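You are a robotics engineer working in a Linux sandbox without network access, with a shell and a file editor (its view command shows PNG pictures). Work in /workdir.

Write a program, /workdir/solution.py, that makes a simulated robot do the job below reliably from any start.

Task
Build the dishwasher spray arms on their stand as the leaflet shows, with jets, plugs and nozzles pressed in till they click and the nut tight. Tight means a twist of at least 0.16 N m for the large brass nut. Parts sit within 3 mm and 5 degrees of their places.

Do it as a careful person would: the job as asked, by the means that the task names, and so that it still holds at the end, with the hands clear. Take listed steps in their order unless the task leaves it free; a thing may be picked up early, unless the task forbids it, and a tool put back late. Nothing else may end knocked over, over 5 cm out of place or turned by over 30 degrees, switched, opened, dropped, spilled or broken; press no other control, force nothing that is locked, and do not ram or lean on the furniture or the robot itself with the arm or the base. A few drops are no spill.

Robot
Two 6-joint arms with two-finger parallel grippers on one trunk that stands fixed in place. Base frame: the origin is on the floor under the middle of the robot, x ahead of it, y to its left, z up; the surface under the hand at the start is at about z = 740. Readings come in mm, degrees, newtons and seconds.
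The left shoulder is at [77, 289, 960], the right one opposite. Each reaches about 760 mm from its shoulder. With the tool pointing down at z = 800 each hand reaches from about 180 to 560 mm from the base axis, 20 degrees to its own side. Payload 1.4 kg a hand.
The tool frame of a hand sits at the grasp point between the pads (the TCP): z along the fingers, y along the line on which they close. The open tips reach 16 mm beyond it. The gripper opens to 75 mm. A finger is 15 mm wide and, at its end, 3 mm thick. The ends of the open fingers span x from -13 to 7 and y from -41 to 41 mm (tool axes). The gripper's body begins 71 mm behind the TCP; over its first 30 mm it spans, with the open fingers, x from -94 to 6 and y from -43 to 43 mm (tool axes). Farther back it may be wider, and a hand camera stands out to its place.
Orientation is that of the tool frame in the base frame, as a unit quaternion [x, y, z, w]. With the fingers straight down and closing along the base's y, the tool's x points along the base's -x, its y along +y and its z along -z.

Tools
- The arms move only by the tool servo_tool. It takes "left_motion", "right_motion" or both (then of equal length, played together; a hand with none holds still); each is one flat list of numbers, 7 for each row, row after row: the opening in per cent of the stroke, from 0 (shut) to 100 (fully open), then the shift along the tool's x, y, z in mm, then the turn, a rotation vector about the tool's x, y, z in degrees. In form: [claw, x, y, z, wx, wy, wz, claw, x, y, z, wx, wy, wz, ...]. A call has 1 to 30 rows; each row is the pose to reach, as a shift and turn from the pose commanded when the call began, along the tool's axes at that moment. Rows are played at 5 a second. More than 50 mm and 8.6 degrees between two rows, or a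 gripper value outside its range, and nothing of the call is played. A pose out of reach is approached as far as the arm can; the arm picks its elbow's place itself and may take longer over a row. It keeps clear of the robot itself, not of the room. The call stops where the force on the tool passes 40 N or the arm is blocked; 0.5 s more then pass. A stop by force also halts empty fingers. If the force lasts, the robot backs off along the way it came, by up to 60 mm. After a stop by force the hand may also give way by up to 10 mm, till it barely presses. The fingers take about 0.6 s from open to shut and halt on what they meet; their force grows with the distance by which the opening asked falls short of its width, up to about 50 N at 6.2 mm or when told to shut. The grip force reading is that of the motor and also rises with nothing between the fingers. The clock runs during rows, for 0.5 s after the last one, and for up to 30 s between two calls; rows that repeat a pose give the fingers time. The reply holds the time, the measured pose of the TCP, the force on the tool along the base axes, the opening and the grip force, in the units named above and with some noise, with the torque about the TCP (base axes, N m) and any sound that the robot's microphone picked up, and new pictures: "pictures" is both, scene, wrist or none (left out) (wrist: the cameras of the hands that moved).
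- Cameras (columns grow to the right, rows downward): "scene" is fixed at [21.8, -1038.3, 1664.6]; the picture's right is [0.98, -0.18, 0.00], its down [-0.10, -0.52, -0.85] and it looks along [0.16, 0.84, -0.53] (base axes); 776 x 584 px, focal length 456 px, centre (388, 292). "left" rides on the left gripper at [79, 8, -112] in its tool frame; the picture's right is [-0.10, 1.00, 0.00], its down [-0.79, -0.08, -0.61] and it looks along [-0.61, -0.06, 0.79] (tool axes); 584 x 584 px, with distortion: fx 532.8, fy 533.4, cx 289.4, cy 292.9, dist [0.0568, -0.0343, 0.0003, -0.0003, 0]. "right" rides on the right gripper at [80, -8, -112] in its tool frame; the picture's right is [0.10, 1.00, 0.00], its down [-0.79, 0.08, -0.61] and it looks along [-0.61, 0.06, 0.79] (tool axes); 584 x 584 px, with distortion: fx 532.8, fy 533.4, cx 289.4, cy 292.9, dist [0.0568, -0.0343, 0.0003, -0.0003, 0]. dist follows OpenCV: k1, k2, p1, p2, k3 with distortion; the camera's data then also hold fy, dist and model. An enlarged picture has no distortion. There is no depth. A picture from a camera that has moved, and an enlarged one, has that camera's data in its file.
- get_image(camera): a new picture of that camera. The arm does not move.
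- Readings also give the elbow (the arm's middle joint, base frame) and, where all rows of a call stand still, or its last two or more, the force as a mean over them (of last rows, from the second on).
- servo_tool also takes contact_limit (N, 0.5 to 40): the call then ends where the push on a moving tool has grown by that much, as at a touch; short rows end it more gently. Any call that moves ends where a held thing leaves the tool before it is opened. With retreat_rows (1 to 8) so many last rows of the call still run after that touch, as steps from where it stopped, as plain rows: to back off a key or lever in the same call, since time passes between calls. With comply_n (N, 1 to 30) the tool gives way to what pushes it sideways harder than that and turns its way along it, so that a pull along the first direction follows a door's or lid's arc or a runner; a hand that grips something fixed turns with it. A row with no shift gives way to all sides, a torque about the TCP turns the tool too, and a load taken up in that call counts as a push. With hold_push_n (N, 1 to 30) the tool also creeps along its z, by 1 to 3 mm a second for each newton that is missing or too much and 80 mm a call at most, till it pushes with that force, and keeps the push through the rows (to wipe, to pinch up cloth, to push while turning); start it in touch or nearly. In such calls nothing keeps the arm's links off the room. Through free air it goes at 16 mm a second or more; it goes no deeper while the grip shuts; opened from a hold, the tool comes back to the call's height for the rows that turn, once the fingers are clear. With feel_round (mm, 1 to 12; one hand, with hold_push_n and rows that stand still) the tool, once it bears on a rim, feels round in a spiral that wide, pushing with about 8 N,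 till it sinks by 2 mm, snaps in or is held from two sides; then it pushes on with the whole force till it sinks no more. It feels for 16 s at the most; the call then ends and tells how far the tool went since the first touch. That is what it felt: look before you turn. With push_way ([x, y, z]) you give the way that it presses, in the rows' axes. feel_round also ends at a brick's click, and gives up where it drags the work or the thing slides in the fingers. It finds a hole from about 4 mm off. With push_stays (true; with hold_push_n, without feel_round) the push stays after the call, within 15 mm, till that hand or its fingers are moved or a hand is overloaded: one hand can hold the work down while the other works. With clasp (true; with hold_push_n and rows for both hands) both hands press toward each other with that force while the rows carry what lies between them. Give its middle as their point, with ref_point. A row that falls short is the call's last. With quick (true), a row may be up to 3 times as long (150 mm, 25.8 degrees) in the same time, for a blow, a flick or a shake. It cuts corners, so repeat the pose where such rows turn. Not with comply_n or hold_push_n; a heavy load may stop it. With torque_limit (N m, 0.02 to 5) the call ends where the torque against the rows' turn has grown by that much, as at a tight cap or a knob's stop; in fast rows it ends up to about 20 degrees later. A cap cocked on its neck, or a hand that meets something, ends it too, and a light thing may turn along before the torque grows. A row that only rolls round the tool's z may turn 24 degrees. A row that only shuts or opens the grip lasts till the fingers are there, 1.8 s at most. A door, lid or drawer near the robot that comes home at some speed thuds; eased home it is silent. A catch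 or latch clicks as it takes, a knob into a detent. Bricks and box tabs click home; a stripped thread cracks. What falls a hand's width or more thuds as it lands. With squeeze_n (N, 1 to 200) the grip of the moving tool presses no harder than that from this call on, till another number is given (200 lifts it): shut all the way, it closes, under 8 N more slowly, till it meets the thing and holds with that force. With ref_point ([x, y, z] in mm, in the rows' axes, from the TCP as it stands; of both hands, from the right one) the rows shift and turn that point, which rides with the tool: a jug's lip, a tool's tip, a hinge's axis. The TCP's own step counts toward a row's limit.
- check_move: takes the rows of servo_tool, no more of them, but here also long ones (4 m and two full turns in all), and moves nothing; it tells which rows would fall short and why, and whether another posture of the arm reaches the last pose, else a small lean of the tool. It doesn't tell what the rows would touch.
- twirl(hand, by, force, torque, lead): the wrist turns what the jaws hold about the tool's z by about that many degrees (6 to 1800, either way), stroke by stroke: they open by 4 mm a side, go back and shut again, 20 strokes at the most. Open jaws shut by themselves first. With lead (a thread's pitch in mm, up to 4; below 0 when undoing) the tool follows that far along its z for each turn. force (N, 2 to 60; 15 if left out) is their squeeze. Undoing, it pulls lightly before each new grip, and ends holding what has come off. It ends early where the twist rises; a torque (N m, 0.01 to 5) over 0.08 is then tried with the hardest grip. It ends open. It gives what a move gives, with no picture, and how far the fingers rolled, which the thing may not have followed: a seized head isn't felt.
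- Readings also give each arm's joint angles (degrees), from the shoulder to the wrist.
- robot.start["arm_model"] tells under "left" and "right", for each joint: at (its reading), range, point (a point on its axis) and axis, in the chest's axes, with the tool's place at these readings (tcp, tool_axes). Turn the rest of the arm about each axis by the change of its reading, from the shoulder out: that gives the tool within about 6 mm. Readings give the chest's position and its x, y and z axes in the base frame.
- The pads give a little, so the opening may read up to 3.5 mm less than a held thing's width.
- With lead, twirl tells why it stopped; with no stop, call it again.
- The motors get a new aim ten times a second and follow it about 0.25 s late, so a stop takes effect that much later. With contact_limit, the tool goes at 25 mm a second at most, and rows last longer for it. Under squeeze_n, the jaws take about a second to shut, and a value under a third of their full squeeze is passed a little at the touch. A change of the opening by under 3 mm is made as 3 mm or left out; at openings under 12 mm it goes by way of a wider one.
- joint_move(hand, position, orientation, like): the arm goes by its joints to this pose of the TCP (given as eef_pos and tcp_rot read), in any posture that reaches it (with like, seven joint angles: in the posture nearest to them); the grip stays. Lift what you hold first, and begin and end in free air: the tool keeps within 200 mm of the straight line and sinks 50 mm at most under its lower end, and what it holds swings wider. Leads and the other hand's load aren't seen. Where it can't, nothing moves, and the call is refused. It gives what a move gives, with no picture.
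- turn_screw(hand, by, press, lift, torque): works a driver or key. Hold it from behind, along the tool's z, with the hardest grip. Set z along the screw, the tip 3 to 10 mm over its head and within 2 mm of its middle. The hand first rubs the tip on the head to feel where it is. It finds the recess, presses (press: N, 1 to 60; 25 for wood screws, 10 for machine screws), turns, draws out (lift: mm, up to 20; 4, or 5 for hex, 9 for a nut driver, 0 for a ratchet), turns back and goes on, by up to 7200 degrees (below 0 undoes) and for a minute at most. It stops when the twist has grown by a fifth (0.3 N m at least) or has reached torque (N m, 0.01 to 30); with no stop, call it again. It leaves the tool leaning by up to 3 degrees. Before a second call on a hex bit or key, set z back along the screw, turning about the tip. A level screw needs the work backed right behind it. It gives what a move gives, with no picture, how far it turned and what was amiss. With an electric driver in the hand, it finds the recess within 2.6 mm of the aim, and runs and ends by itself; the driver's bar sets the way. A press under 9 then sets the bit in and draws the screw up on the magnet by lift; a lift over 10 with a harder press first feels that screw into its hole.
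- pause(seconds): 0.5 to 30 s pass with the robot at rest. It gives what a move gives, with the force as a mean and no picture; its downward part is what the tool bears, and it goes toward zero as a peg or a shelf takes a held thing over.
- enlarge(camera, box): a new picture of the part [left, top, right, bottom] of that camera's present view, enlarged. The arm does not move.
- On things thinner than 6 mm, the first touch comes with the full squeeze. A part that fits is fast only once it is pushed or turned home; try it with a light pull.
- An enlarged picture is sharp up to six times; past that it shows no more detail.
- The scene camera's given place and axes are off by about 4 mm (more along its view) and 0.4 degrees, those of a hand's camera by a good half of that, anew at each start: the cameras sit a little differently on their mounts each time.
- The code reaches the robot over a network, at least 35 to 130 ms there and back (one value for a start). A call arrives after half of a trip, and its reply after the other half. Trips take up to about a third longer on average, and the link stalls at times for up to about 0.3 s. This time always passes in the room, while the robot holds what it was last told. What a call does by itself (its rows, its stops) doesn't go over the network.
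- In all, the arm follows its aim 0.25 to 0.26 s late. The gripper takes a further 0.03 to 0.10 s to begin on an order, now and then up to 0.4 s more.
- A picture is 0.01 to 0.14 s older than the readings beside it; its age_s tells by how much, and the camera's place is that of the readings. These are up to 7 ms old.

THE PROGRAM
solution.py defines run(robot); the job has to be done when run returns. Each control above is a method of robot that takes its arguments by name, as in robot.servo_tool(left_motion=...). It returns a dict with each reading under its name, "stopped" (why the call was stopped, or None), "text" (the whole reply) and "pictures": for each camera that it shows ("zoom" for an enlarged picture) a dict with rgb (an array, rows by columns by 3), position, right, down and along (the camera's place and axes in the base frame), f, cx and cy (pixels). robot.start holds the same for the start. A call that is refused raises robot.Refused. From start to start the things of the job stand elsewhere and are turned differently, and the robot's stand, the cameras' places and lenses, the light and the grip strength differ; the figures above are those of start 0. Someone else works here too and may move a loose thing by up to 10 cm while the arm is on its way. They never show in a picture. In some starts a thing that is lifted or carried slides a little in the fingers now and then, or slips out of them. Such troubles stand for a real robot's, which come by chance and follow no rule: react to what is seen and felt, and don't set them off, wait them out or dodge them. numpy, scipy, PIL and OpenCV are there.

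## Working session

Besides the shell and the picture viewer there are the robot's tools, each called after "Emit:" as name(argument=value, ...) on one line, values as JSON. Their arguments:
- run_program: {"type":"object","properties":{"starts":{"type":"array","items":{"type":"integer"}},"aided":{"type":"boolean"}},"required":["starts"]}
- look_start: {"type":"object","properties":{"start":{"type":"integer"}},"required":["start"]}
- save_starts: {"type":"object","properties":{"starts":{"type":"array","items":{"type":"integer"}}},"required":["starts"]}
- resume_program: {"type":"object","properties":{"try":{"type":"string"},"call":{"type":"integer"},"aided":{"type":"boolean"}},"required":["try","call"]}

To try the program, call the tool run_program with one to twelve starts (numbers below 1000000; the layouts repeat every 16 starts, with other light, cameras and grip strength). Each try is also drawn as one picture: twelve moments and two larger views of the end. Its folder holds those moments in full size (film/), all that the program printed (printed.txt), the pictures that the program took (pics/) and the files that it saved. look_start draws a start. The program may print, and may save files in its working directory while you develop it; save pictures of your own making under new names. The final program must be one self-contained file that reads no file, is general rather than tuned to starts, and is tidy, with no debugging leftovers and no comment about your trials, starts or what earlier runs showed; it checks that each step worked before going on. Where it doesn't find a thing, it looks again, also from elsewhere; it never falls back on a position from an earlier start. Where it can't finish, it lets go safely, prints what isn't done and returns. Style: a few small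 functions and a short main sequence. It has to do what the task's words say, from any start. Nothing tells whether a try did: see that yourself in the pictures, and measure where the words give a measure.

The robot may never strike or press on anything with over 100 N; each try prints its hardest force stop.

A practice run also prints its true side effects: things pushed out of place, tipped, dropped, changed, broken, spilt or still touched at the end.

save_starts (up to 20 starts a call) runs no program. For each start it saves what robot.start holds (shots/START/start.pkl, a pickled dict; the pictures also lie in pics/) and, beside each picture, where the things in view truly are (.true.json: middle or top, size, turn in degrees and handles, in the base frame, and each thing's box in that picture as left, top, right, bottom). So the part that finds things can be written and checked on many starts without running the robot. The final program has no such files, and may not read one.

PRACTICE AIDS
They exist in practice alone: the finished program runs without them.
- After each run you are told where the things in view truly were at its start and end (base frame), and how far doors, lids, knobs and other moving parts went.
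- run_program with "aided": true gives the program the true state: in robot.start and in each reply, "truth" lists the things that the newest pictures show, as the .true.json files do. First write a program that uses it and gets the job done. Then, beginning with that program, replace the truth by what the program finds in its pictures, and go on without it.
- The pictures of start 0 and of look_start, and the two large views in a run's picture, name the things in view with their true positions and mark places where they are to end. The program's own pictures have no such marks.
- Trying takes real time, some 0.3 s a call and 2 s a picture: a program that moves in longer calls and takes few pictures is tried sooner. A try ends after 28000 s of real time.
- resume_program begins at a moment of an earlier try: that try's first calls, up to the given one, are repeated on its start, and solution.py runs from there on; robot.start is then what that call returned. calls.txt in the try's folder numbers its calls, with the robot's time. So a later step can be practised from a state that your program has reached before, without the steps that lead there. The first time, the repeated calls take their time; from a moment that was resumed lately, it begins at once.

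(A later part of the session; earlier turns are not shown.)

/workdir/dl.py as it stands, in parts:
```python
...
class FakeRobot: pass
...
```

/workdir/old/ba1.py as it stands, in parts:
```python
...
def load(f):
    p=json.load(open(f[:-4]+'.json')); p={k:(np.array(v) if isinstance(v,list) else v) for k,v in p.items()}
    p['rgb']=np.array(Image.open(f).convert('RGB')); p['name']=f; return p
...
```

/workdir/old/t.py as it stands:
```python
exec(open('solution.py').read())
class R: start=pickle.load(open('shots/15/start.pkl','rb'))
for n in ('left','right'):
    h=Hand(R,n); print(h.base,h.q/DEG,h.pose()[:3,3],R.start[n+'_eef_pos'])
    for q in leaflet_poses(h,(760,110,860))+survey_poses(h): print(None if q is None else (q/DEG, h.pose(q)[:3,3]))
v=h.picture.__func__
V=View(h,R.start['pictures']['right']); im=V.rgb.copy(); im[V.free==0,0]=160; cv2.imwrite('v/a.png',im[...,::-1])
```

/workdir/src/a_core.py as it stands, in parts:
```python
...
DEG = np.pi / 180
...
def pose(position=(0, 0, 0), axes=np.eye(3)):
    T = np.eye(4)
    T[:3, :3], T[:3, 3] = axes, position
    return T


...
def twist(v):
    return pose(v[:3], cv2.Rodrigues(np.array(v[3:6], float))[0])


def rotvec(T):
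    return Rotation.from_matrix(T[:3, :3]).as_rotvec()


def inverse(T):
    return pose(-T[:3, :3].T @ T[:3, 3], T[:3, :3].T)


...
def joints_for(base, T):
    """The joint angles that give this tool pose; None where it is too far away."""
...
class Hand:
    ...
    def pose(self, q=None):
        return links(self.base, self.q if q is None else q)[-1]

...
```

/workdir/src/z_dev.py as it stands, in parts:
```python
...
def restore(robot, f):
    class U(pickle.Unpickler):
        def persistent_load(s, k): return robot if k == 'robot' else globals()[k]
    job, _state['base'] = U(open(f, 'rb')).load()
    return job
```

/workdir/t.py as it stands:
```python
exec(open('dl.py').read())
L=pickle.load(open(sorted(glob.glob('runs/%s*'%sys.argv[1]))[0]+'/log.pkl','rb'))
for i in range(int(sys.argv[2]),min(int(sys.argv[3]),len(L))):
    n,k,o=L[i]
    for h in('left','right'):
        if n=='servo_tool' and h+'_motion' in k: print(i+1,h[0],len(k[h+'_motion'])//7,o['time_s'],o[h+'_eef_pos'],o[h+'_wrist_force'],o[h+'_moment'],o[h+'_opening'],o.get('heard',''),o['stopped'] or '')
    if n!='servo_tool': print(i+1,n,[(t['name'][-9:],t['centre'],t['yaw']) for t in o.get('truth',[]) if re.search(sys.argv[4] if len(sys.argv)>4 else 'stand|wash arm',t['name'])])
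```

Emit:
run_program(starts=[48,49,50,51,52,53,54,55], aided=true)

```text
start 48: the program ran to its end; ended at 277 s after 168 calls; force stops 0; side effects: none; picture: runs/037_start48/film.png
truly, at the start (base frame, mm): spray arm stand middle [532.0, -80.0, 812.0], turned 69.0 degrees; white bearing ring middle [462.0, -483.0, 745.0], turned -6.0 degrees; steel wash arm middle [388.0, -60.0, 765.0], turned -90.0 degrees; orange spacer middle [407.0, -417.0, 763.0], turned 139.0 degrees; green rinse arm middle [325.0, -60.0, 762.0], turned -90.0 degrees; white bearing ring middle [596.0, -492.0, 745.0], turned -46.0 degrees; blue wash jet middle [468.0, 311.0, 756.0], turned -156.0 degrees; blue wash jet middle [502.0, 267.0, 756.0], turned -151.0 degrees; blue wash jet middle [401.0, 307.0, 756.0], turned -170.0 degrees; blue wash jet middle [368.0, 296.0, 748.0], turned -42.0 degrees; blue wash jet middle [566.0, 290.0, 756.0], turned -176.0 degrees; red end plug middle [433.0, 153.0, 758.0], turned -26.0 degrees; red end plug middle [332.0, 195.0, 750.0], turned 69.0 degrees; yellow rinse nozzle middle [335.0, -339.0, 747.0], turned 101.0 degrees; yellow rinse nozzle middle [359.0, -438.0, 747.0], turned 58.0 degrees; yellow rinse nozzle middle [463.0, -312.0, 755.0], turned 164.0 degrees
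truly, at the end (base frame, mm): spray arm stand middle [532.0, -80.0, 812.0], turned 69.0 degrees; white bearing ring middle [470.0, -517.0, 745.0], turned -15.0 degrees; steel wash arm middle [388.0, -60.0, 765.0], turned -90.0 degrees; orange spacer middle [407.0, -417.0, 763.0], turned 139.0 degrees; green rinse arm middle [325.0, -60.0, 762.0], turned -90.0 degrees; white bearing ring middle [597.0, -493.0, 745.0], turned -46.0 degrees; blue wash jet middle [600.0, 256.0, 748.0], turned 111.0 degrees; blue wash jet middle [468.0, 311.0, 756.0], turned -156.0 degrees; blue wash jet middle [502.0, 267.0, 756.0], turned -151.0 degrees; blue wash jet middle [401.0, 307.0, 756.0], turned -170.0 degrees; blue wash jet middle [368.0, 296.0, 748.0], turned -42.0 degrees; blue wash jet middle [566.0, 290.0, 756.0], turned -176.0 degrees; red end plug middle [433.0, 153.0, 758.0], turned -26.0 degrees; red end plug middle [332.0, 195.0, 750.0], turned 69.0 degrees; yellow rinse nozzle middle [335.0, -339.0, 747.0], turned 101.0 degrees; yellow rinse nozzle middle [359.0, -438.0, 747.0], turned 58.0 degrees
Trouble: the fingers missed the white ring.
Trouble: the fingers missed the white ring.
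Trouble: the fingers missed the white ring.
Trouble: the fingers missed the white ring.
Trouble: the fingers missed the white ring.

start 49: the program ran to its end; ended at 1299 s after 1028 calls; force stops 1, the hardest at 40 N; side effects: sa nozzle2 is still touched; picture: runs/037_start49/film.png
truly, at the start (base frame, mm): spray arm stand middle [594.0, 60.0, 812.0], turned -97.0 degrees; white bearing ring middle [518.0, -261.0, 753.0], turned -9.0 degrees; steel wash arm middle [443.0, -1.0, 765.0], turned -97.0 degrees; orange spacer middle [459.0, -322.0, 763.0], turned 72.0 degrees; green rinse arm middle [381.0, 7.0, 762.0], turned -97.0 degrees; white bearing ring middle [378.0, -243.0, 745.0], turned 173.0 degrees; blue wash jet middle [558.0, 352.0, 756.0], turned -51.0 degrees; blue wash jet middle [612.0, 371.0, 756.0], turned -157.0 degrees; blue wash jet middle [648.0, 173.0, 748.0], turned 134.0 degrees; blue wash jet middle [409.0, 291.0, 748.0], turned 121.0 degrees; blue wash jet middle [452.0, 356.0, 756.0], turned -33.0 degrees; blue wash jet middle [416.0, 231.0, 748.0], turned -90.0 degrees; red end plug middle [663.0, 267.0, 750.0], turned -77.0 degrees; red end plug middle [518.0, 377.0, 758.0], turned 45.0 degrees; yellow rinse nozzle middle [412.0, -419.0, 747.0], turned 120.0 degrees; yellow rinse nozzle middle [647.0, -288.0, 747.0], turned 55.0 degrees
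truly, at the end (base frame, mm): spray arm stand middle [594.0, 60.0, 812.0], turned -97.0 degrees; white bearing ring middle [518.0, -261.0, 753.0], turned -9.0 degrees; steel wash arm middle [594.0, 61.0, 801.0], turned 173.0 degrees; orange spacer middle [595.0, 61.0, 827.0], turned 151.0 degrees; green rinse arm middle [594.0, 60.0, 852.0], turned 15.0 degrees; white bearing ring middle [594.0, 61.0, 785.0], turned 148.0 degrees; blue wash jet middle [558.0, 352.0, 756.0], turned -51.0 degrees; blue wash jet middle [699.0, 48.0, 810.0], turned 84.0 degrees; blue wash jet middle [679.0, 229.0, 748.0], turned 6.0 degrees; blue wash jet middle [409.0, 291.0, 748.0], turned 121.0 degrees; blue wash jet middle [667.0, 52.0, 812.0], turned 82.0 degrees; blue wash jet middle [416.0, 231.0, 748.0], turned -90.0 degrees; red end plug middle [459.0, 77.0, 809.0], turned 110.0 degrees; red end plug middle [729.0, 45.0, 810.0], turned 14.0 degrees; yellow rinse nozzle middle [412.0, -419.0, 747.0], turned 120.0 degrees; yellow rinse nozzle middle [647.0, -288.0, 747.0], turned 55.0 degrees
Trouble: a blue jet does not click in.
Trouble: a blue jet does not click in.
Trouble: the left arm was stopped in row 5 (left hand): the arm was blocked (hand on something outside); the commanded pose is now the measured one.
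Trouble: the left arm was stopped in row 10 (left hand): the held thing left the tool; the commanded pose is now the measured one.
Trouble: the right arm was stopped in row 5 (right hand): the arm was blocked; the commanded pose is now the measured one.
Trouble: the right arm was stopped in row 5 (right hand): the arm was blocked; the commanded pose is now the measured one.
Trouble: the right arm was stopped in row 3 (right hand): the force on the tool passed its limit at 40 N (the readings are from after the stop); the commanded pose is now the measured one.
Trouble: the right arm was stopped in row 5 (right hand): the arm was blocked; the commanded pose is now the measured one.
Trouble: the right arm was stopped in row 5 (right hand): the arm was blocked (hand on something outside); the commanded pose is now the measured one.
Trouble: the right arm was stopped in row 5 (right hand): the arm was blocked; the commanded pose is now the measured one.

start 50: the program ran to its end; ended at 834 s after 523 calls; force stops 1, the hardest at 40 N; side effects: sa spacer is still touched; picture: runs/037_start50/film.png
truly, at the start (base frame, mm): spray arm stand middle [590.0, -3.0, 812.0], turned -66.0 degrees; white bearing ring middle [524.0, -176.0, 753.0], turned -70.0 degrees; steel wash arm middle [443.0, 25.0, 765.0], turned -92.0 degrees; green rinse arm middle [354.0, 37.0, 756.0], turned 87.0 degrees; white bearing ring middle [366.0, -206.0, 745.0], turned -31.0 degrees; blue wash jet middle [520.0, 380.0, 756.0], turned 21.0 degrees; blue wash jet middle [545.0, 425.0, 756.0], turned -7.0 degrees; blue wash jet middle [457.0, 245.0, 756.0], turned -38.0 degrees; blue wash jet middle [379.0, 316.0, 748.0], turned -125.0 degrees; blue wash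 jet middle [621.0, 329.0, 748.0], turned -16.0 degrees; blue wash jet middle [445.0, 389.0, 756.0], turned -23.0 degrees; red end plug middle [614.0, 265.0, 750.0], turned -73.0 degrees; red end plug middle [405.0, 382.0, 758.0], turned -2.0 degrees; yellow rinse nozzle middle [612.0, -401.0, 747.0], turned -47.0 degrees; yellow rinse nozzle middle [553.0, -364.0, 750.0], turned -101.0 degrees; yellow rinse nozzle middle [404.0, -318.0, 747.0], turned 25.0 degrees
truly, at the end (base frame, mm): spray arm stand middle [590.0, -3.0, 812.0], turned -66.0 degrees; white bearing ring middle [524.0, -176.0, 753.0], turned -70.0 degrees; steel wash arm middle [590.0, -3.0, 801.0], turned 114.0 degrees; orange spacer middle [588.0, 8.0, 936.0], turned -127.0 degrees; green rinse arm middle [354.0, 37.0, 756.0], turned 87.0 degrees; blue wash jet middle [520.0, 380.0, 756.0], turned 9.0 degrees; blue wash jet middle [632.0, -100.0, 810.0], turned -151.0 degrees; blue wash jet middle [621.0, 329.0, 748.0], turned -16.0 degrees; red end plug middle [535.0, 121.0, 810.0], turned -45.0 degrees; red end plug middle [644.0, -128.0, 809.0], turned 101.0 degrees; yellow rinse nozzle middle [612.0, -401.0, 747.0], turned -47.0 degrees; yellow rinse nozzle middle [553.0, -364.0, 750.0], turned -101.0 degrees; yellow rinse nozzle middle [404.0, -318.0, 747.0], turned 25.0 degrees; large brass nut middle [371.0, -269.0, 747.0], turned -83.0 degrees; arm rest board middle [413.0, 27.0, 747.0], turned -92.0 degrees; spray arm leaflet middle [812.0, 147.0, 873.0], turned -90.0 degrees
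truly, parts that move: brown carton back bottom flap turns from 90 (shut) to 0 (open) degrees: 0 at the start, 0 to 0 on the way, 0 at the end; brown carton left bottom flap turns from 90 (shut) to 0 (open) degrees: 0 at the start, 0 to 0 on the way, 0 at the end; brown carton front bottom flap turns from 90 (shut) to 0 (open) degrees: 0 at the start, 0 to 0 on the way, 0 at the end
Trouble: the steel wash arm is not where it was.
Trouble: the left arm was stopped in row 9 (left hand): the force on the tool passed its limit at 40 N (the readings are from after the stop); the commanded pose is now the measured one.
Trouble: the steel wash arm does not turn as it should.
Trouble: the red plug is not where it was.
Trouble: the orange spacer does not go on the spindle.
Trouble: the orange spacer does not go on the spindle.
Trouble: the orange spacer does not go on the spindle.
Trouble: the orange spacer does not go on the spindle.
Trouble: the orange spacer does not go on the spindle.

start 51: the program ran to its end; ended at 239 s after 143 calls; force stops 0; side effects: sa ring1 is still touched; picture: runs/037_start51/film.png
truly, at the start (base frame, mm): spray arm stand middle [590.0, 118.0, 812.0], turned -79.0 degrees; white bearing ring middle [518.0, -59.0, 753.0], turned 151.0 degrees; steel wash arm middle [448.0, 128.0, 765.0], turned -93.0 degrees; orange spacer middle [451.0, -286.0, 753.0], turned 12.0 degrees; green rinse arm middle [385.0, 131.0, 762.0], turned -93.0 degrees; white bearing ring middle [372.0, -110.0, 745.0], turned -27.0 degrees; blue wash jet middle [501.0, 514.0, 756.0], turned 135.0 degrees; blue wash jet middle [416.0, 486.0, 748.0], turned 75.0 degrees; blue wash jet middle [567.0, 562.0, 748.0], turned -7.0 degrees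; blue wash jet middle [513.0, 342.0, 756.0], turned 111.0 degrees; blue wash jet middle [494.0, 381.0, 756.0], turned 135.0 degrees; blue wash jet middle [392.0, 411.0, 748.0], turned -72.0 degrees; red end plug middle [460.0, 455.0, 761.0], turned -90.0 degrees; red end plug middle [565.0, 344.0, 759.0], turned 170.0 degrees; yellow rinse nozzle middle [372.0, -201.0, 747.0], turned -109.0 degrees; yellow rinse nozzle middle [631.0, -160.0, 747.0], turned 44.0 degrees
truly, at the end (base frame, mm): spray arm stand middle [590.0, 118.0, 812.0], turned -79.0 degrees; white bearing ring middle [518.0, -59.0, 753.0], turned 151.0 degrees; steel wash arm middle [448.0, 128.0, 765.0], turned -93.0 degrees; orange spacer middle [451.0, -286.0, 753.0], turned 12.0 degrees; green rinse arm middle [385.0, 131.0, 762.0], turned -93.0 degrees; white bearing ring middle [610.0, 111.0, 926.0], turned 3.0 degrees; blue wash jet middle [513.0, 342.0, 756.0], turned 111.0 degrees; red end plug middle [565.0, 344.0, 759.0], turned 170.0 degrees; yellow rinse nozzle middle [372.0, -201.0, 747.0], turned -109.0 degrees; yellow rinse nozzle middle [631.0, -160.0, 747.0], turned 44.0 degrees; yellow rinse nozzle middle [384.0, -168.0, 747.0], turned -132.0 degrees; yellow rinse nozzle middle [523.0, -125.0, 755.0], turned -110.0 degrees; large brass nut middle [506.0, -191.0, 755.0], turned -146.0 degrees; spray arm leaflet middle [806.0, 236.0, 873.0], turned -89.0 degrees; arm rest board middle [418.0, 130.0, 747.0], turned -93.0 degrees; rinse nozzle board middle [517.0, -153.0, 750.0], turned -89.0 degrees
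Trouble: the white ring does not go on the spindle.
Trouble: the white ring does not go on the spindle.
Trouble: the white ring does not go on the spindle.
Trouble: the white ring does not go on the spindle.
Trouble: the white ring does not go on the spindle.

start 52: the program ran to its end; ended at 1405 s after 785 calls; force stops 1, the hardest at 48 N; side effects: sa spacer is still touched; picture: runs/037_start52/film.png
truly, at the start (base frame, mm): spray arm stand middle [526.0, -27.0, 812.0], turned 171.0 degrees; white bearing ring middle [397.0, -292.0, 753.0], turned 12.0 degrees; steel wash arm middle [386.0, -49.0, 765.0], turned -94.0 degrees; orange spacer middle [320.0, -266.0, 755.0], turned -1.0 degrees; green rinse arm middle [322.0, -67.0, 762.0], turned -98.0 degrees; white bearing ring middle [511.0, -441.0, 752.0], turned -8.0 degrees; blue wash jet middle [492.0, 207.0, 756.0], turned 162.0 degrees; blue wash jet middle [382.0, 301.0, 756.0], turned -147.0 degrees; blue wash jet middle [555.0, 323.0, 756.0], turned -145.0 degrees; blue wash jet middle [423.0, 306.0, 756.0], turned -141.0 degrees; blue wash jet middle [633.0, 282.0, 748.0], turned 45.0 degrees; blue wash jet middle [540.0, 147.0, 756.0], turned -115.0 degrees; red end plug middle [356.0, 144.0, 750.0], turned 84.0 degrees; red end plug middle [393.0, 172.0, 758.0], turned 176.0 degrees; yellow rinse nozzle middle [475.0, -397.0, 755.0], turned 121.0 degrees; yellow rinse nozzle middle [438.0, -352.0, 755.0], turned 73.0 degrees
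truly, at the end (base frame, mm): spray arm stand middle [526.0, -27.0, 812.0], turned 171.0 degrees; white bearing ring middle [396.0, -293.0, 753.0], turned 12.0 degrees; steel wash arm middle [526.0, -27.0, 801.0], turned -100.0 degrees; orange spacer middle [440.0, -161.0, 937.0], turned 115.0 degrees; green rinse arm middle [321.0, -67.0, 762.0], turned -97.0 degrees; blue wash jet middle [461.0, 74.0, 748.0], turned 178.0 degrees; blue wash jet middle [360.0, -189.0, 756.0], turned -133.0 degrees; blue wash jet middle [554.0, 322.0, 756.0], turned -134.0 degrees; blue wash jet middle [393.0, -160.0, 756.0], turned 53.0 degrees; blue wash jet middle [633.0, 282.0, 748.0], turned 45.0 degrees; blue wash jet middle [539.0, 145.0, 756.0], turned -125.0 degrees; red end plug middle [347.0, 155.0, 751.0], turned 79.0 degrees; red end plug middle [549.0, 107.0, 809.0], turned 155.0 degrees; yellow rinse nozzle middle [473.0, -398.0, 755.0], turned 121.0 degrees; yellow rinse nozzle middle [437.0, -353.0, 755.0], turned 73.0 degrees; yellow rinse nozzle middle [351.0, -381.0, 747.0], turned -48.0 degrees
Trouble: the spindle is not where it was.
Trouble: the blue jet is not held properly.
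Trouble: the fingers missed the blue jet.
Trouble: the blue jet is not held properly.
Trouble: the blue jet is not where it was.
Trouble: the blue jet is not where it was.
Trouble: the red plug is not where it was.
Trouble: the left arm cannot reach that far.
Trouble: the left arm was stopped in row 9 (left hand): the force on the tool passed its limit at 48 N (the readings are from after the stop); the commanded pose is now the measured one.
Trouble: the fingers missed the red plug.
Trouble: the steel wash arm does not turn as it should.
Trouble: the steel wash arm is not where it was.
Trouble: no red plug was found.
Trouble: no red plug was found.
Trouble: no red plug was found.
Trouble: the orange spacer is not held properly.
Trouble: the stand was not found.
Trouble: the stand was not found.
Trouble: the stand was not found.
Trouble: the stand was not found.

start 53: the program ran to its end; ended at 311 s after 174 calls; force stops 0; side effects: none; picture: runs/037_start53/film.png
truly, at the start (base frame, mm): spray arm stand middle [490.0, 1.0, 812.0], turned -71.0 degrees; white bearing ring middle [340.0, -219.0, 753.0], turned 126.0 degrees; steel wash arm middle [338.0, -12.0, 765.0], turned -88.0 degrees; orange spacer middle [502.0, -427.0, 755.0], turned -15.0 degrees; green rinse arm middle [275.0, -14.0, 762.0], turned -88.0 degrees; white bearing ring middle [524.0, -331.0, 753.0], turned 110.0 degrees; blue wash jet middle [295.0, 339.0, 748.0], turned 81.0 degrees; blue wash jet middle [497.0, 365.0, 756.0], turned -54.0 degrees; blue wash jet middle [453.0, 241.0, 756.0], turned 169.0 degrees; blue wash jet middle [347.0, 232.0, 756.0], turned -92.0 degrees; blue wash jet middle [345.0, 416.0, 748.0], turned 85.0 degrees; blue wash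 jet middle [379.0, 371.0, 756.0], turned 38.0 degrees; red end plug middle [513.0, 285.0, 758.0], turned -147.0 degrees; red end plug middle [426.0, 428.0, 750.0], turned 131.0 degrees; yellow rinse nozzle middle [362.0, -293.0, 755.0], turned 51.0 degrees; yellow rinse nozzle middle [281.0, -283.0, 747.0], turned 86.0 degrees
truly, at the end (base frame, mm): spray arm stand middle [490.0, 1.0, 812.0], turned -71.0 degrees; white bearing ring middle [390.0, 154.0, 745.0], turned -46.0 degrees; steel wash arm middle [368.0, 5.0, 760.0], turned -68.0 degrees; orange spacer middle [502.0, -427.0, 755.0], turned -15.0 degrees; green rinse arm middle [260.0, -15.0, 762.0], turned -85.0 degrees; white bearing ring middle [490.0, 1.0, 785.0], turned 142.0 degrees; blue wash jet middle [295.0, 339.0, 748.0], turned 81.0 degrees; blue wash jet middle [347.0, 232.0, 756.0], turned -92.0 degrees; blue wash jet middle [379.0, 371.0, 756.0], turned 38.0 degrees; yellow rinse nozzle middle [364.0, -293.0, 755.0], turned 51.0 degrees; yellow rinse nozzle middle [281.0, -283.0, 747.0], turned 86.0 degrees; yellow rinse nozzle middle [400.0, -331.0, 755.0], turned -63.0 degrees; yellow rinse nozzle middle [542.0, -275.0, 747.0], turned 20.0 degrees; large brass nut middle [368.0, -390.0, 755.0], turned 152.0 degrees; arm rest board middle [291.0, -12.0, 747.0], turned -85.0 degrees; wash jet board middle [419.0, 285.0, 750.0], turned -93.0 degrees
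Trouble: the white ring is not held properly.
Trouble: the left arm was stopped in row 3 (left hand): the held thing left the tool; the commanded pose is now the measured one.
Trouble: the white ring is not where it was.
Trouble: the fingers missed the steel wash arm.
Trouble: the steel wash arm is not where it was.
Trouble: the steel wash arm is not where it was.
Trouble: the steel wash arm is not where it was.
Trouble: the steel wash arm is not where it was.

start 54: the program ran to its end; ended at 353 s after 186 calls; force stops 1, the hardest at 41 N; side effects: sa wash is still touched; picture: runs/037_start54/film.png
truly, at the start (base frame, mm): spray arm stand middle [456.0, 159.0, 812.0], turned -91.0 degrees; white bearing ring middle [277.0, -279.0, 745.0], turned 45.0 degrees; steel wash arm middle [338.0, 140.0, 765.0], turned -90.0 degrees; orange spacer middle [268.0, -64.0, 755.0], turned 169.0 degrees; green rinse arm middle [275.0, 140.0, 762.0], turned -90.0 degrees; white bearing ring middle [364.0, -132.0, 753.0], turned -76.0 degrees; blue wash jet middle [358.0, 347.0, 756.0], turned -1.0 degrees; blue wash jet middle [376.0, 454.0, 756.0], turned 9.0 degrees; blue wash jet middle [409.0, 342.0, 756.0], turned -10.0 degrees; blue wash jet middle [324.0, 512.0, 756.0], turned 1.0 degrees; blue wash jet middle [521.0, 417.0, 750.0], turned 14.0 degrees; red end plug middle [491.0, 518.0, 758.0], turned -20.0 degrees; red end plug middle [510.0, 375.0, 758.0], turned -52.0 degrees; yellow rinse nozzle middle [537.0, -231.0, 747.0], turned 117.0 degrees; yellow rinse nozzle middle [414.0, -284.0, 747.0], turned -176.0 degrees; wash jet board middle [413.0, 430.0, 750.0], turned -87.0 degrees
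truly, at the end (base frame, mm): spray arm stand middle [456.0, 159.0, 812.0], turned -91.0 degrees; white bearing ring middle [277.0, -279.0, 745.0], turned 45.0 degrees; steel wash arm middle [424.0, 149.0, 895.0], turned -62.0 degrees; green rinse arm middle [275.0, 140.0, 762.0], turned -90.0 degrees; white bearing ring middle [456.0, 160.0, 785.0], turned -81.0 degrees; large brass nut middle [421.0, -68.0, 755.0], turned -75.0 degrees; arm rest board middle [308.0, 140.0, 747.0], turned -90.0 degrees; spray arm leaflet middle [657.0, 332.0, 873.0], turned -87.0 degrees; wash jet board middle [413.0, 430.0, 750.0], turned -87.0 degrees; rinse nozzle board middle [420.0, -150.0, 750.0], turned -90.0 degrees; wine red napkin middle [693.0, -156.0, 757.0], its own corners [[650.0, -50.0, 741.0], [783.0, -103.0, 749.0], [735.0, -270.0, 741.0], [581.0, -215.0, 741.0]], 38% lying open
Trouble: the steel wash arm does not go on the spindle.
Trouble: the steel wash arm does not go on the spindle.
Trouble: the steel wash arm does not go on the spindle.
Trouble: the steel wash arm does not go on the spindle.
Trouble: the steel wash arm does not go on the spindle.

start 55: the program ran to its end; ended at 1494 s after 1274 calls; force stops 1, the hardest at 44 N; side effects: sa plug1 is still touched; picture: runs/037_start55/film.png
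truly, at the start (base frame, mm): spray arm stand middle [484.0, -54.0, 812.0], turned -163.0 degrees; white bearing ring middle [495.0, -423.0, 745.0], turned 110.0 degrees; steel wash arm middle [338.0, -10.0, 765.0], turned -90.0 degrees; orange spacer middle [268.0, -318.0, 755.0], turned -150.0 degrees; green rinse arm middle [275.0, -10.0, 762.0], turned -90.0 degrees; white bearing ring middle [367.0, -217.0, 753.0], turned 29.0 degrees; blue wash jet middle [297.0, 287.0, 750.0], turned 179.0 degrees; blue wash jet middle [384.0, 201.0, 756.0], turned 168.0 degrees; blue wash jet middle [439.0, 194.0, 756.0], turned -175.0 degrees; blue wash jet middle [440.0, 336.0, 756.0], turned -13.0 degrees; blue wash jet middle [378.0, 331.0, 756.0], turned 162.0 degrees; red end plug middle [334.0, 211.0, 758.0], turned -162.0 degrees; red end plug middle [548.0, 239.0, 750.0], turned -26.0 degrees; yellow rinse nozzle middle [288.0, -242.0, 747.0], turned -120.0 degrees; yellow rinse nozzle middle [392.0, -451.0, 747.0], turned 144.0 degrees; yellow rinse nozzle middle [522.0, -343.0, 747.0], turned 32.0 degrees
truly, at the end (base frame, mm): spray arm stand middle [484.0, -54.0, 812.0], turned -163.0 degrees; white bearing ring middle [484.0, -53.0, 785.0], turned -178.0 degrees; steel wash arm middle [485.0, -54.0, 801.0], turned -171.0 degrees; orange spacer middle [268.0, -318.0, 755.0], turned -150.0 degrees; green rinse arm middle [275.0, -10.0, 762.0], turned -90.0 degrees; white bearing ring middle [367.0, -217.0, 753.0], turned 29.0 degrees; blue wash jet middle [441.0, 194.0, 756.0], turned -174.0 degrees; red end plug middle [338.0, 211.0, 758.0], turned -159.0 degrees; red end plug middle [350.0, -75.0, 819.0], turned -19.0 degrees; yellow rinse nozzle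 middle [288.0, -242.0, 747.0], turned -120.0 degrees; yellow rinse nozzle middle [392.0, -451.0, 747.0], turned 144.0 degrees; yellow rinse nozzle middle [522.0, -343.0, 747.0], turned 32.0 degrees; yellow rinse nozzle middle [427.0, -333.0, 755.0], turned -159.0 degrees; large brass nut middle [324.0, -373.0, 755.0], turned -158.0 degrees; arm rest board middle [308.0, -10.0, 747.0], turned -90.0 degrees; rinse nozzle board middle [416.0, -290.0, 750.0], turned -93.0 degrees
Trouble: the white ring does not go on the spindle.
Trouble: the white ring does not go on the spindle.
Trouble: the white ring does not go on the spindle.
Trouble: the white ring does not go on the spindle.
Trouble: the right arm was stopped in row 5 (right hand): the arm was blocked; the commanded pose is now the measured one.
Trouble: the right arm was stopped in row 5 (right hand): the arm was blocked (hand on something outside); the commanded pose is now the measured one.
Trouble: the right arm was stopped in row 5 (right hand): the arm was blocked; the commanded pose is now the measured one.
Trouble: the steel wash arm is not where it was.
Trouble: a blue jet does not click in.
Trouble: a red plug does not click in.
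Trouble: a red plug does not click in.
Trouble: a red plug does not click in.
Trouble: a red plug does not click in.
Trouble: a red plug does not click in.
```

```bash
cd /workdir; for d in runs/037*; do echo "== $d"; grep -h "=====\|TROUBLE\|GIVEN\|FAILED\|DONE\|STOP" $d/notes.txt | sed -e 's/===== //; s/ cpu [0-9]*//' | cut -c1-110 | tr '\n' '|'; echo; done
```

```text
== runs/037_start48
[0 0s] 0 calibrating at the leaflet|[30 80s] 1 finding the parts|[74 235s] 2 the lower ring|[90 264s] TROUBLE the fingers missed the white ring|[107 285s] TROUBLE the fingers missed the white ring|[127 317s] TROUBLE the fingers missed the white ring|[147 343s] TROUBLE the fingers missed the white ring|[168 377s] TROUBLE the fingers missed the white ring|[168 377s] FAILED Traceback (most recent call last):|
== runs/037_start49
[0 0s] 0 calibrating at the leaflet|[30 81s] 1 finding the parts|[79 259s] 2 the lower ring|[106 303s] 3 the wash arm|[131 343s] 4 jet 1|[269 530s] TROUBLE a blue jet does not click in|[401 694s] TROUBLE a blue jet does not click in|[435 745s] STOP stopped in row 5 (left hand): the arm was blocked (hand on something outside); the commanded p|[435 745s] TROUBLE the left arm was stopped in row 5 (left hand): the arm was blocked (hand on something outsi|[437 751s] STOP stopped in row 10 (left hand): the held thing left the tool; the commanded pose is now the mea|[437 751s] TROUBLE the left arm was stopped in row 10 (left hand): the held thing left the tool; the commanded|[513 890s] 10 plug 1|[555 963s] 11 plug 2|[653 1142s] 12 the spacer|[682 1194s] 13 the rinse arm|[705 1233s] 14 nozzle 1|[768 1335s] STOP stopped in row 5 (right hand): the arm was blocked; the commanded pose is now the measured on|[768 1335s] TROUBLE the right arm was stopped in row 5 (right hand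): the arm was blocked; the commanded pose i|[812 1442s] STOP stopped in row 5 (right hand): the arm was blocked; the commanded pose is now the measured on|[812 1442s] TROUBLE the right arm was stopped in row 5 (right hand): the arm was blocked; the commanded pose i|[848 1545s] 15 nozzle 2|[862 1601s] STOP stopped in row 3 (right hand): the force on the tool passed its limit at 40 N (the readings a|[862 1601s] TROUBLE the right arm was stopped in row 3 (right hand): the force on the tool passed its limit at|[921 1743s] STOP stopped in row 5 (right hand): the arm was blocked; the commanded pose is now the measured on|[921 1743s] TROUBLE the right arm was stopped in row 5 (right hand): the arm was blocked; the commanded pose i|[965 1848s] STOP stopped in row 5 (right hand): the arm was blocked (hand on something outside); the commanded|[965 1848s] TROUBLE the right arm was stopped in row 5 (right hand): the arm was blocked (hand on something ou|[1009 1954s] STOP stopped in row 5 (right hand): the arm was blocked; the commanded pose is now the measured o|[1009 1954s] TROUBLE the right arm was stopped in row 5 (right hand): the arm was blocked; the commanded pose |[1027 2000s] FAILED )])|
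== runs/037_start50
[0 0s] 0 calibrating at the leaflet|[30 68s] 1 finding the parts|[120 324s] 2 the lower ring|[152 373s] 3 the wash arm|[155 378s] TROUBLE the steel wash arm is not where it was|[178 423s] STOP stopped in row 9 (left hand): the force on the tool passed its limit at 40 N (the readings are|[178 423s] TROUBLE the left arm was stopped in row 9 (left hand): the force on the tool passed its limit at 40|[207 471s] 4 jet 1|[279 559s] 10 plug 1|[332 615s] 11 plug 2|[366 699s] TROUBLE the steel wash arm does not turn as it should|[373 716s] TROUBLE the red plug is not where it was|[445 841s] 12 the spacer|[471 881s] TROUBLE the orange spacer does not go on the spindle|[484 915s] TROUBLE the orange spacer does not go on the spindle|[497 948s] TROUBLE the orange spacer does not go on the spindle|[510 980s] TROUBLE the orange spacer does not go on the spindle|[523 1010s] TROUBLE the orange spacer does not go on the spindle|[523 1010s] FAILED Traceback (most recent call last):|
== runs/037_start51
[0 0s] 0 calibrating at the leaflet|[30 81s] 1 finding the parts|[79 258s] 2 the lower ring|[99 294s] TROUBLE the white ring does not go on the spindle|[110 316s] TROUBLE the white ring does not go on the spindle|[121 339s] TROUBLE the white ring does not go on the spindle|[132 360s] TROUBLE the white ring does not go on the spindle|[143 381s] TROUBLE the white ring does not go on the spindle|[143 381s] FAILED Traceback (most recent call last):|
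== runs/037_start52
[0 0s] 0 calibrating at the leaflet|[30 87s] 1 finding the parts|[75 246s] 2 the lower ring|[103 297s] 3 the wash arm|[120 329s] TROUBLE the spindle is not where it was|[136 371s] 4 jet 1|[174 424s] TROUBLE the blue jet is not held properly|[198 463s] TROUBLE the fingers missed the blue jet|[217 490s] TROUBLE the blue jet is not held properly|[228 510s] TROUBLE the blue jet is not where it was|[234 522s] TROUBLE the blue jet is not where it was|[234 522s] GIVEN UP jet 1|[235 523s] 10 plug 1|[247 544s] TROUBLE the red plug is not where it was|[262 565s] TROUBLE the left arm cannot reach that far|[263 566s] STOP stopped in row 9 (left hand): the force on the tool passed its limit at 48 N (the readings are|[263 566s] TROUBLE the left arm was stopped in row 9 (left hand): the force on the tool passed its limit at 48|[281 591s] TROUBLE the fingers missed the red plug|[331 659s] 11 plug 2|[366 744s] TROUBLE the steel wash arm does not turn as it should|[429 852s] TROUBLE the steel wash arm is not where it was|[533 1144s] TROUBLE no red plug was found|[633 1425s] TROUBLE no red plug was found|[731 1719s] TROUBLE no red plug was found|[731 1719s] GIVEN UP plug 2|[738 1732s] 12 the spacer|[753 1747s] TROUBLE the orange spacer is not held properly|[761 1768s] TROUBLE the stand was not found|[769 1789s] TROUBLE the stand was not found|[777 1808s] TROUBLE the stand was not found|[785 1827s] TROUBLE the stand was not found|[785 1828s] FAILED Traceback (most recent call last):|
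== runs/037_start53
[0 0s] 0 calibrating at the leaflet|[30 84s] 1 finding the parts|[78 249s] 2 the lower ring|[93 271s] TROUBLE the white ring is not held properly|[96 280s] STOP stopped in row 3 (left hand): the held thing left the tool; the commanded pose is now the measu|[96 280s] TROUBLE the left arm was stopped in row 3 (left hand): the held thing left the tool; the commanded p|[100 290s] TROUBLE the white ring is not where it was|[130 339s] 3 the wash arm|[145 362s] TROUBLE the fingers missed the steel wash arm|[155 388s] TROUBLE the steel wash arm is not where it was|[162 402s] TROUBLE the steel wash arm is not where it was|[168 418s] TROUBLE the steel wash arm is not where it was|[174 433s] TROUBLE the steel wash arm is not where it was|[174 433s] FAILED Traceback (most recent call last):|
== runs/037_start54
[0 0s] 0 calibrating at the leaflet|[30 81s] 1 finding the parts|[83 272s] 2 the lower ring|[105 316s] STOP stopped in row 15 (left hand): the force on the tool passed its limit at 41 N (the readings ar|[110 325s] 3 the wash arm|[134 367s] TROUBLE the steel wash arm does not go on the spindle|[147 411s] TROUBLE the steel wash arm does not go on the spindle|[160 449s] TROUBLE the steel wash arm does not go on the spindle|[173 486s] TROUBLE the steel wash arm does not go on the spindle|[186 525s] TROUBLE the steel wash arm does not go on the spindle|[186 525s] FAILED Traceback (most recent call last):|
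== runs/037_start55
[0 0s] 0 calibrating at the leaflet|[30 86s] 1 finding the parts|[73 243s] 2 the lower ring|[98 284s] TROUBLE the white ring does not go on the spindle|[109 306s] TROUBLE the white ring does not go on the spindle|[120 330s] TROUBLE the white ring does not go on the spindle|[131 354s] TROUBLE the white ring does not go on the spindle|[142 376s] STOP stopped in row 14 (right hand): the force on the tool passed its limit at 44 N (the readings a|[147 382s] 3 the wash arm|[174 419s] 4 jet 1|[228 496s] STOP stopped in row 5 (right hand): the arm was blocked; the commanded pose is now the measured one|[228 496s] TROUBLE the right arm was stopped in row 5 (right hand): the arm was blocked; the commanded pose is|[258 544s] STOP stopped in row 5 (right hand): the arm was blocked (hand on something outside); the commanded |[258 544s] TROUBLE the right arm was stopped in row 5 (right hand): the arm was blocked (hand on something out|[301 610s] STOP stopped in row 5 (right hand): the arm was blocked; the commanded pose is now the measured one|[301 610s] TROUBLE the right arm was stopped in row 5 (right hand): the arm was blocked; the commanded pose is|[334 665s] TROUBLE the steel wash arm is not where it was|[429 826s] TROUBLE a blue jet does not click in|[429 826s] GIVEN UP jet 1|[437 848s] 10 plug 1|[584 1043s] TROUBLE a red plug does not click in|[716 1223s] TROUBLE a red plug does not click in|[848 1406s] TROUBLE a red plug does not click in|[980 1615s] TROUBLE a red plug does not click in|[1112 1802s] TROUBLE a red plug does not click in|[1112 1802s] GIVEN UP plug 1|[1121 1819s] 11 plug 2|[1273 2000s] FAILED )])|
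```

```bash
cd /workdir && sed -n '/===== 2/,/\[107/p' runs/037_start48/notes.txt | cut -c1-190; python t.py 037_start48 75 92 ring | cut -c1-200; echo; sed -n '/===== 2/,/\[110/p' runs/037_start51/notes.txt | cut -c1-220;  python t.py 037_start51 90 100 'ring|stand'| cut -c1-220
```

```text
[74 235s] ===== 2 the lower ring cpu 47
[74 239s] direct white ring [ 462.15 -482.3   745.45] 1.57 right
[77 252s] refit white ring [ 461.13 -481.99  746.41] [-1.02  0.31  0.96] [1.11 0.59 2.5 ] 0.79
[88 261s] gripped right 16.1 0.0 [44.84 -9.45 17.67]
[90 264s] TROUBLE the fingers missed the white ring
[92 268s] find stand 0.65
[92 269s] direct white ring [ 595.64 -491.78  745.25] 1.67 right
[94 274s] refit white ring [ 596.23 -492.83  744.22] [ 0.59 -1.05 -1.03] [ 0.64 -0.62  0.38] 0.77
[105 283s] gripped right 24.24 0.0 [45.38 -6.32 25.11]
[107 285s] TROUBLE the fingers missed the white ring
76 r 17 148.6 [474.5, -494.8, 806.7] [-5.3, 3.8, 0.3] [0.01, 0.11, -0.04] 47.0  
77 enlarge [('ring ring', [462.0, -483.0, 745.0], -6.0), ('ring ring', [596.0, -492.0, 745.0], -46.0)]
78 r 5 151.3 [474.3, -496.3, 777.9] [1.1, 0.4, 2.2] [0.02, 0.15, -0.05] 47.0  
79 r 1 152.1 [474.5, -495.6, 779.2] [0.1, 1.0, -0.9] [-0.03, 0.0, -0.06] 47.0  
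80 r 1 153.0 [473.2, -499.2, 783.0] [4.9, -3.3, -2.3] [0.04, 0.03, -0.07] 47.0  
81 r 1 154.0 [474.0, -499.1, 785.9] [5.2, -3.6, -2.0] [0.04, 0.03, -0.07] 47.0  
82 r 1 154.7 [473.9, -499.1, 785.9] [4.9, -3.3, -1.5] [0.01, 0.01, -0.06] 47.0  
83 r 7 156.7 [476.5, -498.2, 767.4] [1.5, -0.3, 3.3] [0.09, 0.04, -0.03] 47.0  
84 r 1 157.4 [476.8, -497.1, 771.1] [-3.3, 3.7, 2.3] [0.07, -0.09, -0.05] 47.0  
85 r 1 158.2 [468.7, -493.7, 763.7] [4.5, -2.8, 2.5] [-0.02, 0.07, -0.02] 47.0  
86 r 1 158.9 [474.2, -498.6, 766.7] [4.8, -4.2, -2.9] [0.09, 0.06, -0.02] 47.0  
87 r 1 159.7 [476.3, -501.0, 769.4] [4.3, -3.9, -2.8] [0.15, 0.04, -0.01] 47.0  
88 r 5 161.3 [500.3, -505.5, 781.5] [-3.6, 3.2, 1.8] [-0.06, -0.16, 0.06] 0.0  
89 r 5 162.8 [523.6, -506.7, 793.1] [-5.3, 3.1, 0.8] [-0.03, -0.14, 0.08] 46.8  
90 r 7 164.8 [543.4, -506.3, 834.5] [-0.7, -1.2, -3.4] [-0.03, -0.09, 0.07] 46.8  
91 r 16 168.7 [430.6, -82.4, 964.0] [6.1, 3.3, 1.4] [0.06, -0.01, 0.07] 74.8  
92 get_image [('ring ring', [466.0, -497.0, 745.0], -16.0), ('ring ring', [596.0, -492.0, 745.0], -46.0)]

[79 258s] ===== 2 the lower ring cpu 50
[79 259s] direct white ring [ 374.3  -108.06  745.42] 1.57 left
[81 266s] refit white ring [ 373.86 -115.97  747.02] [-0.44 -7.91  1.6 ] [0.25 1.37 0.67] 0.77
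[88 273s] gripped left 0.94 32.2 [ 4.05 -3.94  5.27]
[90 277s] load white ring [ 4.4   0.01 16.  ] [-6.02  0.01  3.42] [-0.14  2.67 -0.01] 0.37 7 32.2
[90 278s] setting left 0.03 46.03
[92 284s] load white ring [ 4.01  0.25 14.01] [-0.39  0.24 -1.99] [-0.14 -2.39  0.29] 0.7 4 32.2
[92 284s] spindle [595.99 114.66 739.61] [ 2.11 -5.16 -0.12] 0.87 load [ -8.56 -26.   160.54] [-1.59  0.03]
[98 292s] entered [ 4.15 -1.55 20.34] [-4.0, -0.1, 13.5]
[99 294s] TROUBLE the white ring does not go on the spindle
[101 299s] find stand 0.49
[101 299s] setting left 0.08 43.64
[103 304s] load white ring [ 4.06  0.24 13.93] [ 0.05 -0.01 -0.08] [0.02 0.1  0.08] 0.7 1 32.2
[103 305s] spindle [596.12 114.01 740.3 ] [ 3.7  -2.31  0.57] 0.87 load [ -9.28 -30.81 161.92] [ 0.41 -0.26]
[109 314s] entered [13.18 -5.24 22.21] [-0.8, 0.4, 7.2]
[110 316s] TROUBLE the white ring does not go on the spindle
91 l 13 165.6 [578.9, 92.5, 917.5] [6.9, -3.9, 0.6] [0.07, 0.16, 0.11] 32.2  
92 enlarge [('arm stand', [590.0, 118.0, 812.0], -79.0), ('ring ring', [518.0, -59.0, 753.0], 151.0), ('ring ring', [581.0, 92.0, 901.0], 4.0)]
93 l 6 168.0 [593.7, 115.9, 918.8] [-8.2, 2.2, -1.4] [-0.02, -0.12, 0.11] 32.2  
94 l 1 169.0 [593.8, 116.0, 918.9] [-8.1, 2.3, -1.1] [-0.03, -0.09, 0.11] 32.2  
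95 l 1 169.8 [593.0, 116.3, 918.0] [-5.7, 1.7, -0.4] [-0.04, -0.08, 0.05] 32.2  
96 l 1 170.6 [590.7, 117.0, 915.0] [4.6, -1.6, -0.5] [0.05, 0.04, 0.02] 32.2  
97 l 1 171.4 [593.3, 116.5, 916.9] [6.6, -2.3, 0.2] [0.06, 0.11, 0.09] 32.2  
98 l 9 173.8 [592.5, 116.2, 901.6] [-4.0, -0.1, 13.5] [0.19, 0.32, 0.0] 32.2  
99 l 6 175.6 [598.3, 113.9, 942.6] [-1.0, 0.9, -3.9] [-0.05, -0.12, -0.03] 32.2  
100 l 9 178.0 [445.3, 108.3, 945.5] [6.2, -2.6, 1.0] [-0.12, -0.05, -0.09] 32.2  
```

```bash
cd /workdir && grep -h TEXT runs/037*/notes.txt | sed 's/^\[[^]]*\]//; s/[0-9.-]\+/N/g' | sort | uniq -c | sort -rn | cut -c1-220 | head -20; cat > e3.py <<'EOF'
exec(open('dl.py').read())
def P(o,h): return pose(o[h+'_eef_pos'],Rotation.from_quat(o[h+'_tcp_rot']).as_matrix())
d=glob.glob('runs/%s'%sys.argv[1])[0]; L=pickle.load(open(d+'/log.pkl','rb')); h=sys.argv[2]
b,_=restore(FakeRobot(),d+'/cp_02.pkl'); H=b.hands[h=='right']
C=P(L[0][2],h) if h+'_motion' not in L[0][1] else None
if C is None: print('first call moves this hand'); C=None
for i,(n,k,o) in enumerate(L[:int(sys.argv[4])]):
    if n=='servo_tool' and h+'_motion' in k:
        r=np.array(k[h+'_motion'][-6:])
        if C is None: C=P(o,h); continue
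        C=C@twist(np.r_[r[:3],r[3:]*DEG])
        if o['stopped']: C=P(o,h)
        M=P(o,h); qc,qm=joints_for(H.origin,C),joints_for(H.origin,M)
        if i>=int(sys.argv[3]): print(i+1,len(k[h+'_motion'])//7,M[:3,3].round(),(C-M)[:3,3].round(1),(rotvec(C@inverse(M))/DEG).round(1),(qm/DEG).round(),None if qc is None else ((qc-qm)/DEG).round(1))
EOF
python e3.py 037_start48 right 0 92
```

```text
   1714  TEXT stops so far: N, the hardest at N N
    351  TEXT stops so far: N
     26  TEXT left hand out of reach, approached as far as the arm can: row N (row N: joint N at its end (N is at the shoulder); short by N mm and N degrees)
      9  TEXT left hand out of reach, approached as far as the arm can: row N (row N: the arm can't take that pose from this posture; short by N mm and N degrees)
      8  TEXT heard: snap
      6  TEXT stopped in row N (right hand): the arm was blocked; the commanded pose is now the measured one
      3  TEXT stopped in row N (left hand): the force on the tool passed its limit at N N (the readings are from after the stop); the commanded pose is now the measured one
      3  TEXT left hand out of reach, approached as far as the arm can: row N (row N: the arm would meet the robot's body; short by N mm and N degrees)
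      2  TEXT stopped in row N (right hand): the force on the tool passed its limit at N N (the readings are from after the stop); the commanded pose is now the measured one
      2  TEXT stopped in row N (right hand): the arm was blocked (hand on something outside); the commanded pose is now the measured one
      2  TEXT stopped in row N (left hand): the held thing left the tool; the commanded pose is now the measured one
      1  TEXT stopped in row N (left hand): the arm was blocked (hand on something outside); the commanded pose is now the measured one
      1  TEXT heard: thud
first call moves this hand
17 29 [ 362.  -84. 1014.] [-10.2   3.    0.3] [-0.6  0.3  1.3] [ 62.   1.  50. -25. -59. -80.] [ 1.9 -1.4  0.9  1.5 -0.5  0.4]
19 8 [ 416. -164. 1051.] [-6.4  4.  15.5] [3.1 0.2 1.6] [ 37. -17.  41.   5. -24. -70.] [ 0.1 -2.6 -1.9  3.4  2.6  1.7]
21 14 [ 451. -230.  985.] [-3.3  8.6  3.3] [2.6 2.  1.2] [ -1.   3.  19.  31.  34. -31.] [ 0.1  1.  -1.7  2.3  2.7  0.8]
23 10 [529. -88. 994.] [-10.7  16.7   0. ] [1.8 3.  2.1] [ 12.  33. -18.  38.  35.  20.] [ 1.5  1.2 -1.6  2.2  2.3  1.2]
25 9 [ 420.  -14. 1074.] [-14.2   0.6  24.2] [ 1.9 -0.9  0.7] [ 40.  25. -34.  66. -11.  22.] [ 1.  -2.5 -1.7  2.3  0.5  0.7]
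27 16 [ 496. -163. 1080.] [-1.6  5.1 -4.8] [2.5 2.5 0.9] [ -3.  31. -23.  59.  61.  46.] [0.4 1.3 0.5 0.2 2.4 0.7]
29 11 [459.  30. 977.] [-13.4   7.2  21.2] [ 2.7 -1.   0.5] [ 32.  17.  33. -28.   9.  93.] [ 1.6 -3.3  1.5 -0.9 -0.4  2.1]
31 21 [440. -20. 937.] [-11.8   6.6   0.2] [-1.   1.1  2.7] [ 37.  40. -30.  67. -13.  55.] [ 1.5  0.2 -0.5  1.5  0.2 -1.2]
34 10 [331. -51. 977.] [-16.3   1.4  14.5] [ 1.9  1.7 -0.1] [30. 20. -5. 73. 14. 77.] [ 0.4 -2.7  1.2  1.8  2.5  0.6]
38 10 [ 338. -290.  974.] [-2.5  4.8  6.7] [ 1.7 -1.8  1.7] [-19.   9.  13.  76.  22.  63.] [-0.  -1.   0.3  0.4  1.9 -2.2]
43 9 [ 395. -434.  975.] [ 7. -5. -3.] [-0.4  0.6 -0.1] [-35.  17.   0.  71.  15.  81.] [ 0.3  2.2 -2.4  0.4 -0.7  0.3]
46 13 [ 505. -324.  938.] [ 5.5 10.  -4.8] [-0.4 -0.1  2.5] [ -3.  32. -18.  63. -13.  58.] [ 1.4  1.1 -0.6 -0.9 -0.1 -1.2]
49 8 [ 488. -178.  937.] [-5.4 11.3 13.2] [ 1.3 -1.3  2.8] [ 16.  32. -17.  62. -13.  57.] [ 1.2 -2.3  0.8 -0.4  1.3 -1.4]
52 15 [ 241. -458.  958.] [2.4 2.4 0.3] [ 0.8 -0.8  2.3] [-41. -11.  29.  57.  -1.   4.] [-0.  -0.  -0.  -0.   1.7 -1.9]
76 17 [ 474. -495.  807.] [10.4 11.6 -6. ] [ 1.1 -1.   2.8] [-34.  41.   3.  34.  38. -78.] [ 1.4  2.  -1.6  0.2  1.7 -1.3]
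78 5 [ 474. -496.  778.] [ -4.1  13.9 -14.3] [2.4 0.7 1.9] [-34.  46.   1.  33.  38. -81.] [ 0.6  1.9  0.5  0.4  1.8 -1.4]
79 1 [ 474. -496.  779.] [6.3 8.2 7.4] [ 0.1 -0.8  1.9] [-34.  45.   1.  33.  38. -81.] [ 1.1 -0.5 -0.8  1.3  0.7 -0.9]
80 1 [ 473. -499.  783.] [1.3 9.3 9.4] [-0.1 -0.8  1.9] [-34.  45.   1.  34.  39. -82.] [ 0.9 -1.7  0.8  1.   0.6 -1.3]
81 1 [ 474. -499.  786.] [1.5 8.4 9.8] [-0.1 -0.8  2. ] [-34.  44.   2.  34.  39. -82.] [ 0.8 -1.5  0.4  1.4  0.6 -1.4]
82 1 [ 474. -499.  786.] [1.5 8.3 9.8] [-0.1 -0.7  1.9] [-34.  44.   2.  34.  39. -82.] [ 0.8 -1.5  0.4  1.4  0.5 -1.4]
83 7 [ 476. -498.  767.] [ -8.3  13.9 -19.5] [1.1 2.2 1.5] [-34.  47.   1.  32.  39. -82.] [ 1.   1.9  1.2 -0.2 -0.3 -0.7]
84 1 [ 477. -497.  771.] [-4.9 12.8 -9.9] [1.4 2.4 2.3] [-34.  48.  -1.  34.  39. -82.] [ 1.   1.8 -1.2  3.2  0.  -1.6]
85 1 [ 469. -494.  764.] [-1.3  6.3 -0.8] [-0.8 -0.3  1.5] [-35.  47.   2.  33.  40. -83.] [ 0.7 -0.8  1.6 -0.8 -0.4 -1.1]
86 1 [ 474. -499.  767.] [ 5.1  2.1 10.1] [-1.9 -1.9  1.7] [-35.  47.   2.  31.  40. -82.] [ 0.7 -1.9  1.1 -0.9 -0.3 -1.4]
87 1 [ 476. -501.  769.] [ 4.3  3.7 10.5] [-1.6 -1.6  1.7] [-35.  47.   2.  30.  40. -83.] [ 0.8 -2.   1.1 -0.5 -0.2 -1.3]
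88 5 [ 500. -506.  782.] [ -3.5  19.3 -13.3] [2.2 2.8 1.1] [-34.  48.  -3.  31.  40. -82.] [ 1.6  1.6 -0.2  1.6  0.2  0.8]
89 5 [ 524. -507.  793.] [ -2.5  16.4 -13.2] [2.  2.7 1.1] [-32.  49.  -7.  31.  40. -80.] [ 1.4  1.9 -0.9  2.1  0.2  0.5]
90 7 [ 543. -506.  834.] [ 5.5 11.9 17.4] [ 0.1 -0.5  1.3] [-31.  49. -16.  40.  40. -79.] [ 1.3 -1.5 -1.2  2.2  0.3  0.2]
91 16 [431. -82. 964.] [-15.6   3.   13.5] [0.3 0.1 0.4] [ 31.  27. -15.  60.  -7.  26.] [ 1.3 -2.8  1.   1.8  0.   1. ]
```

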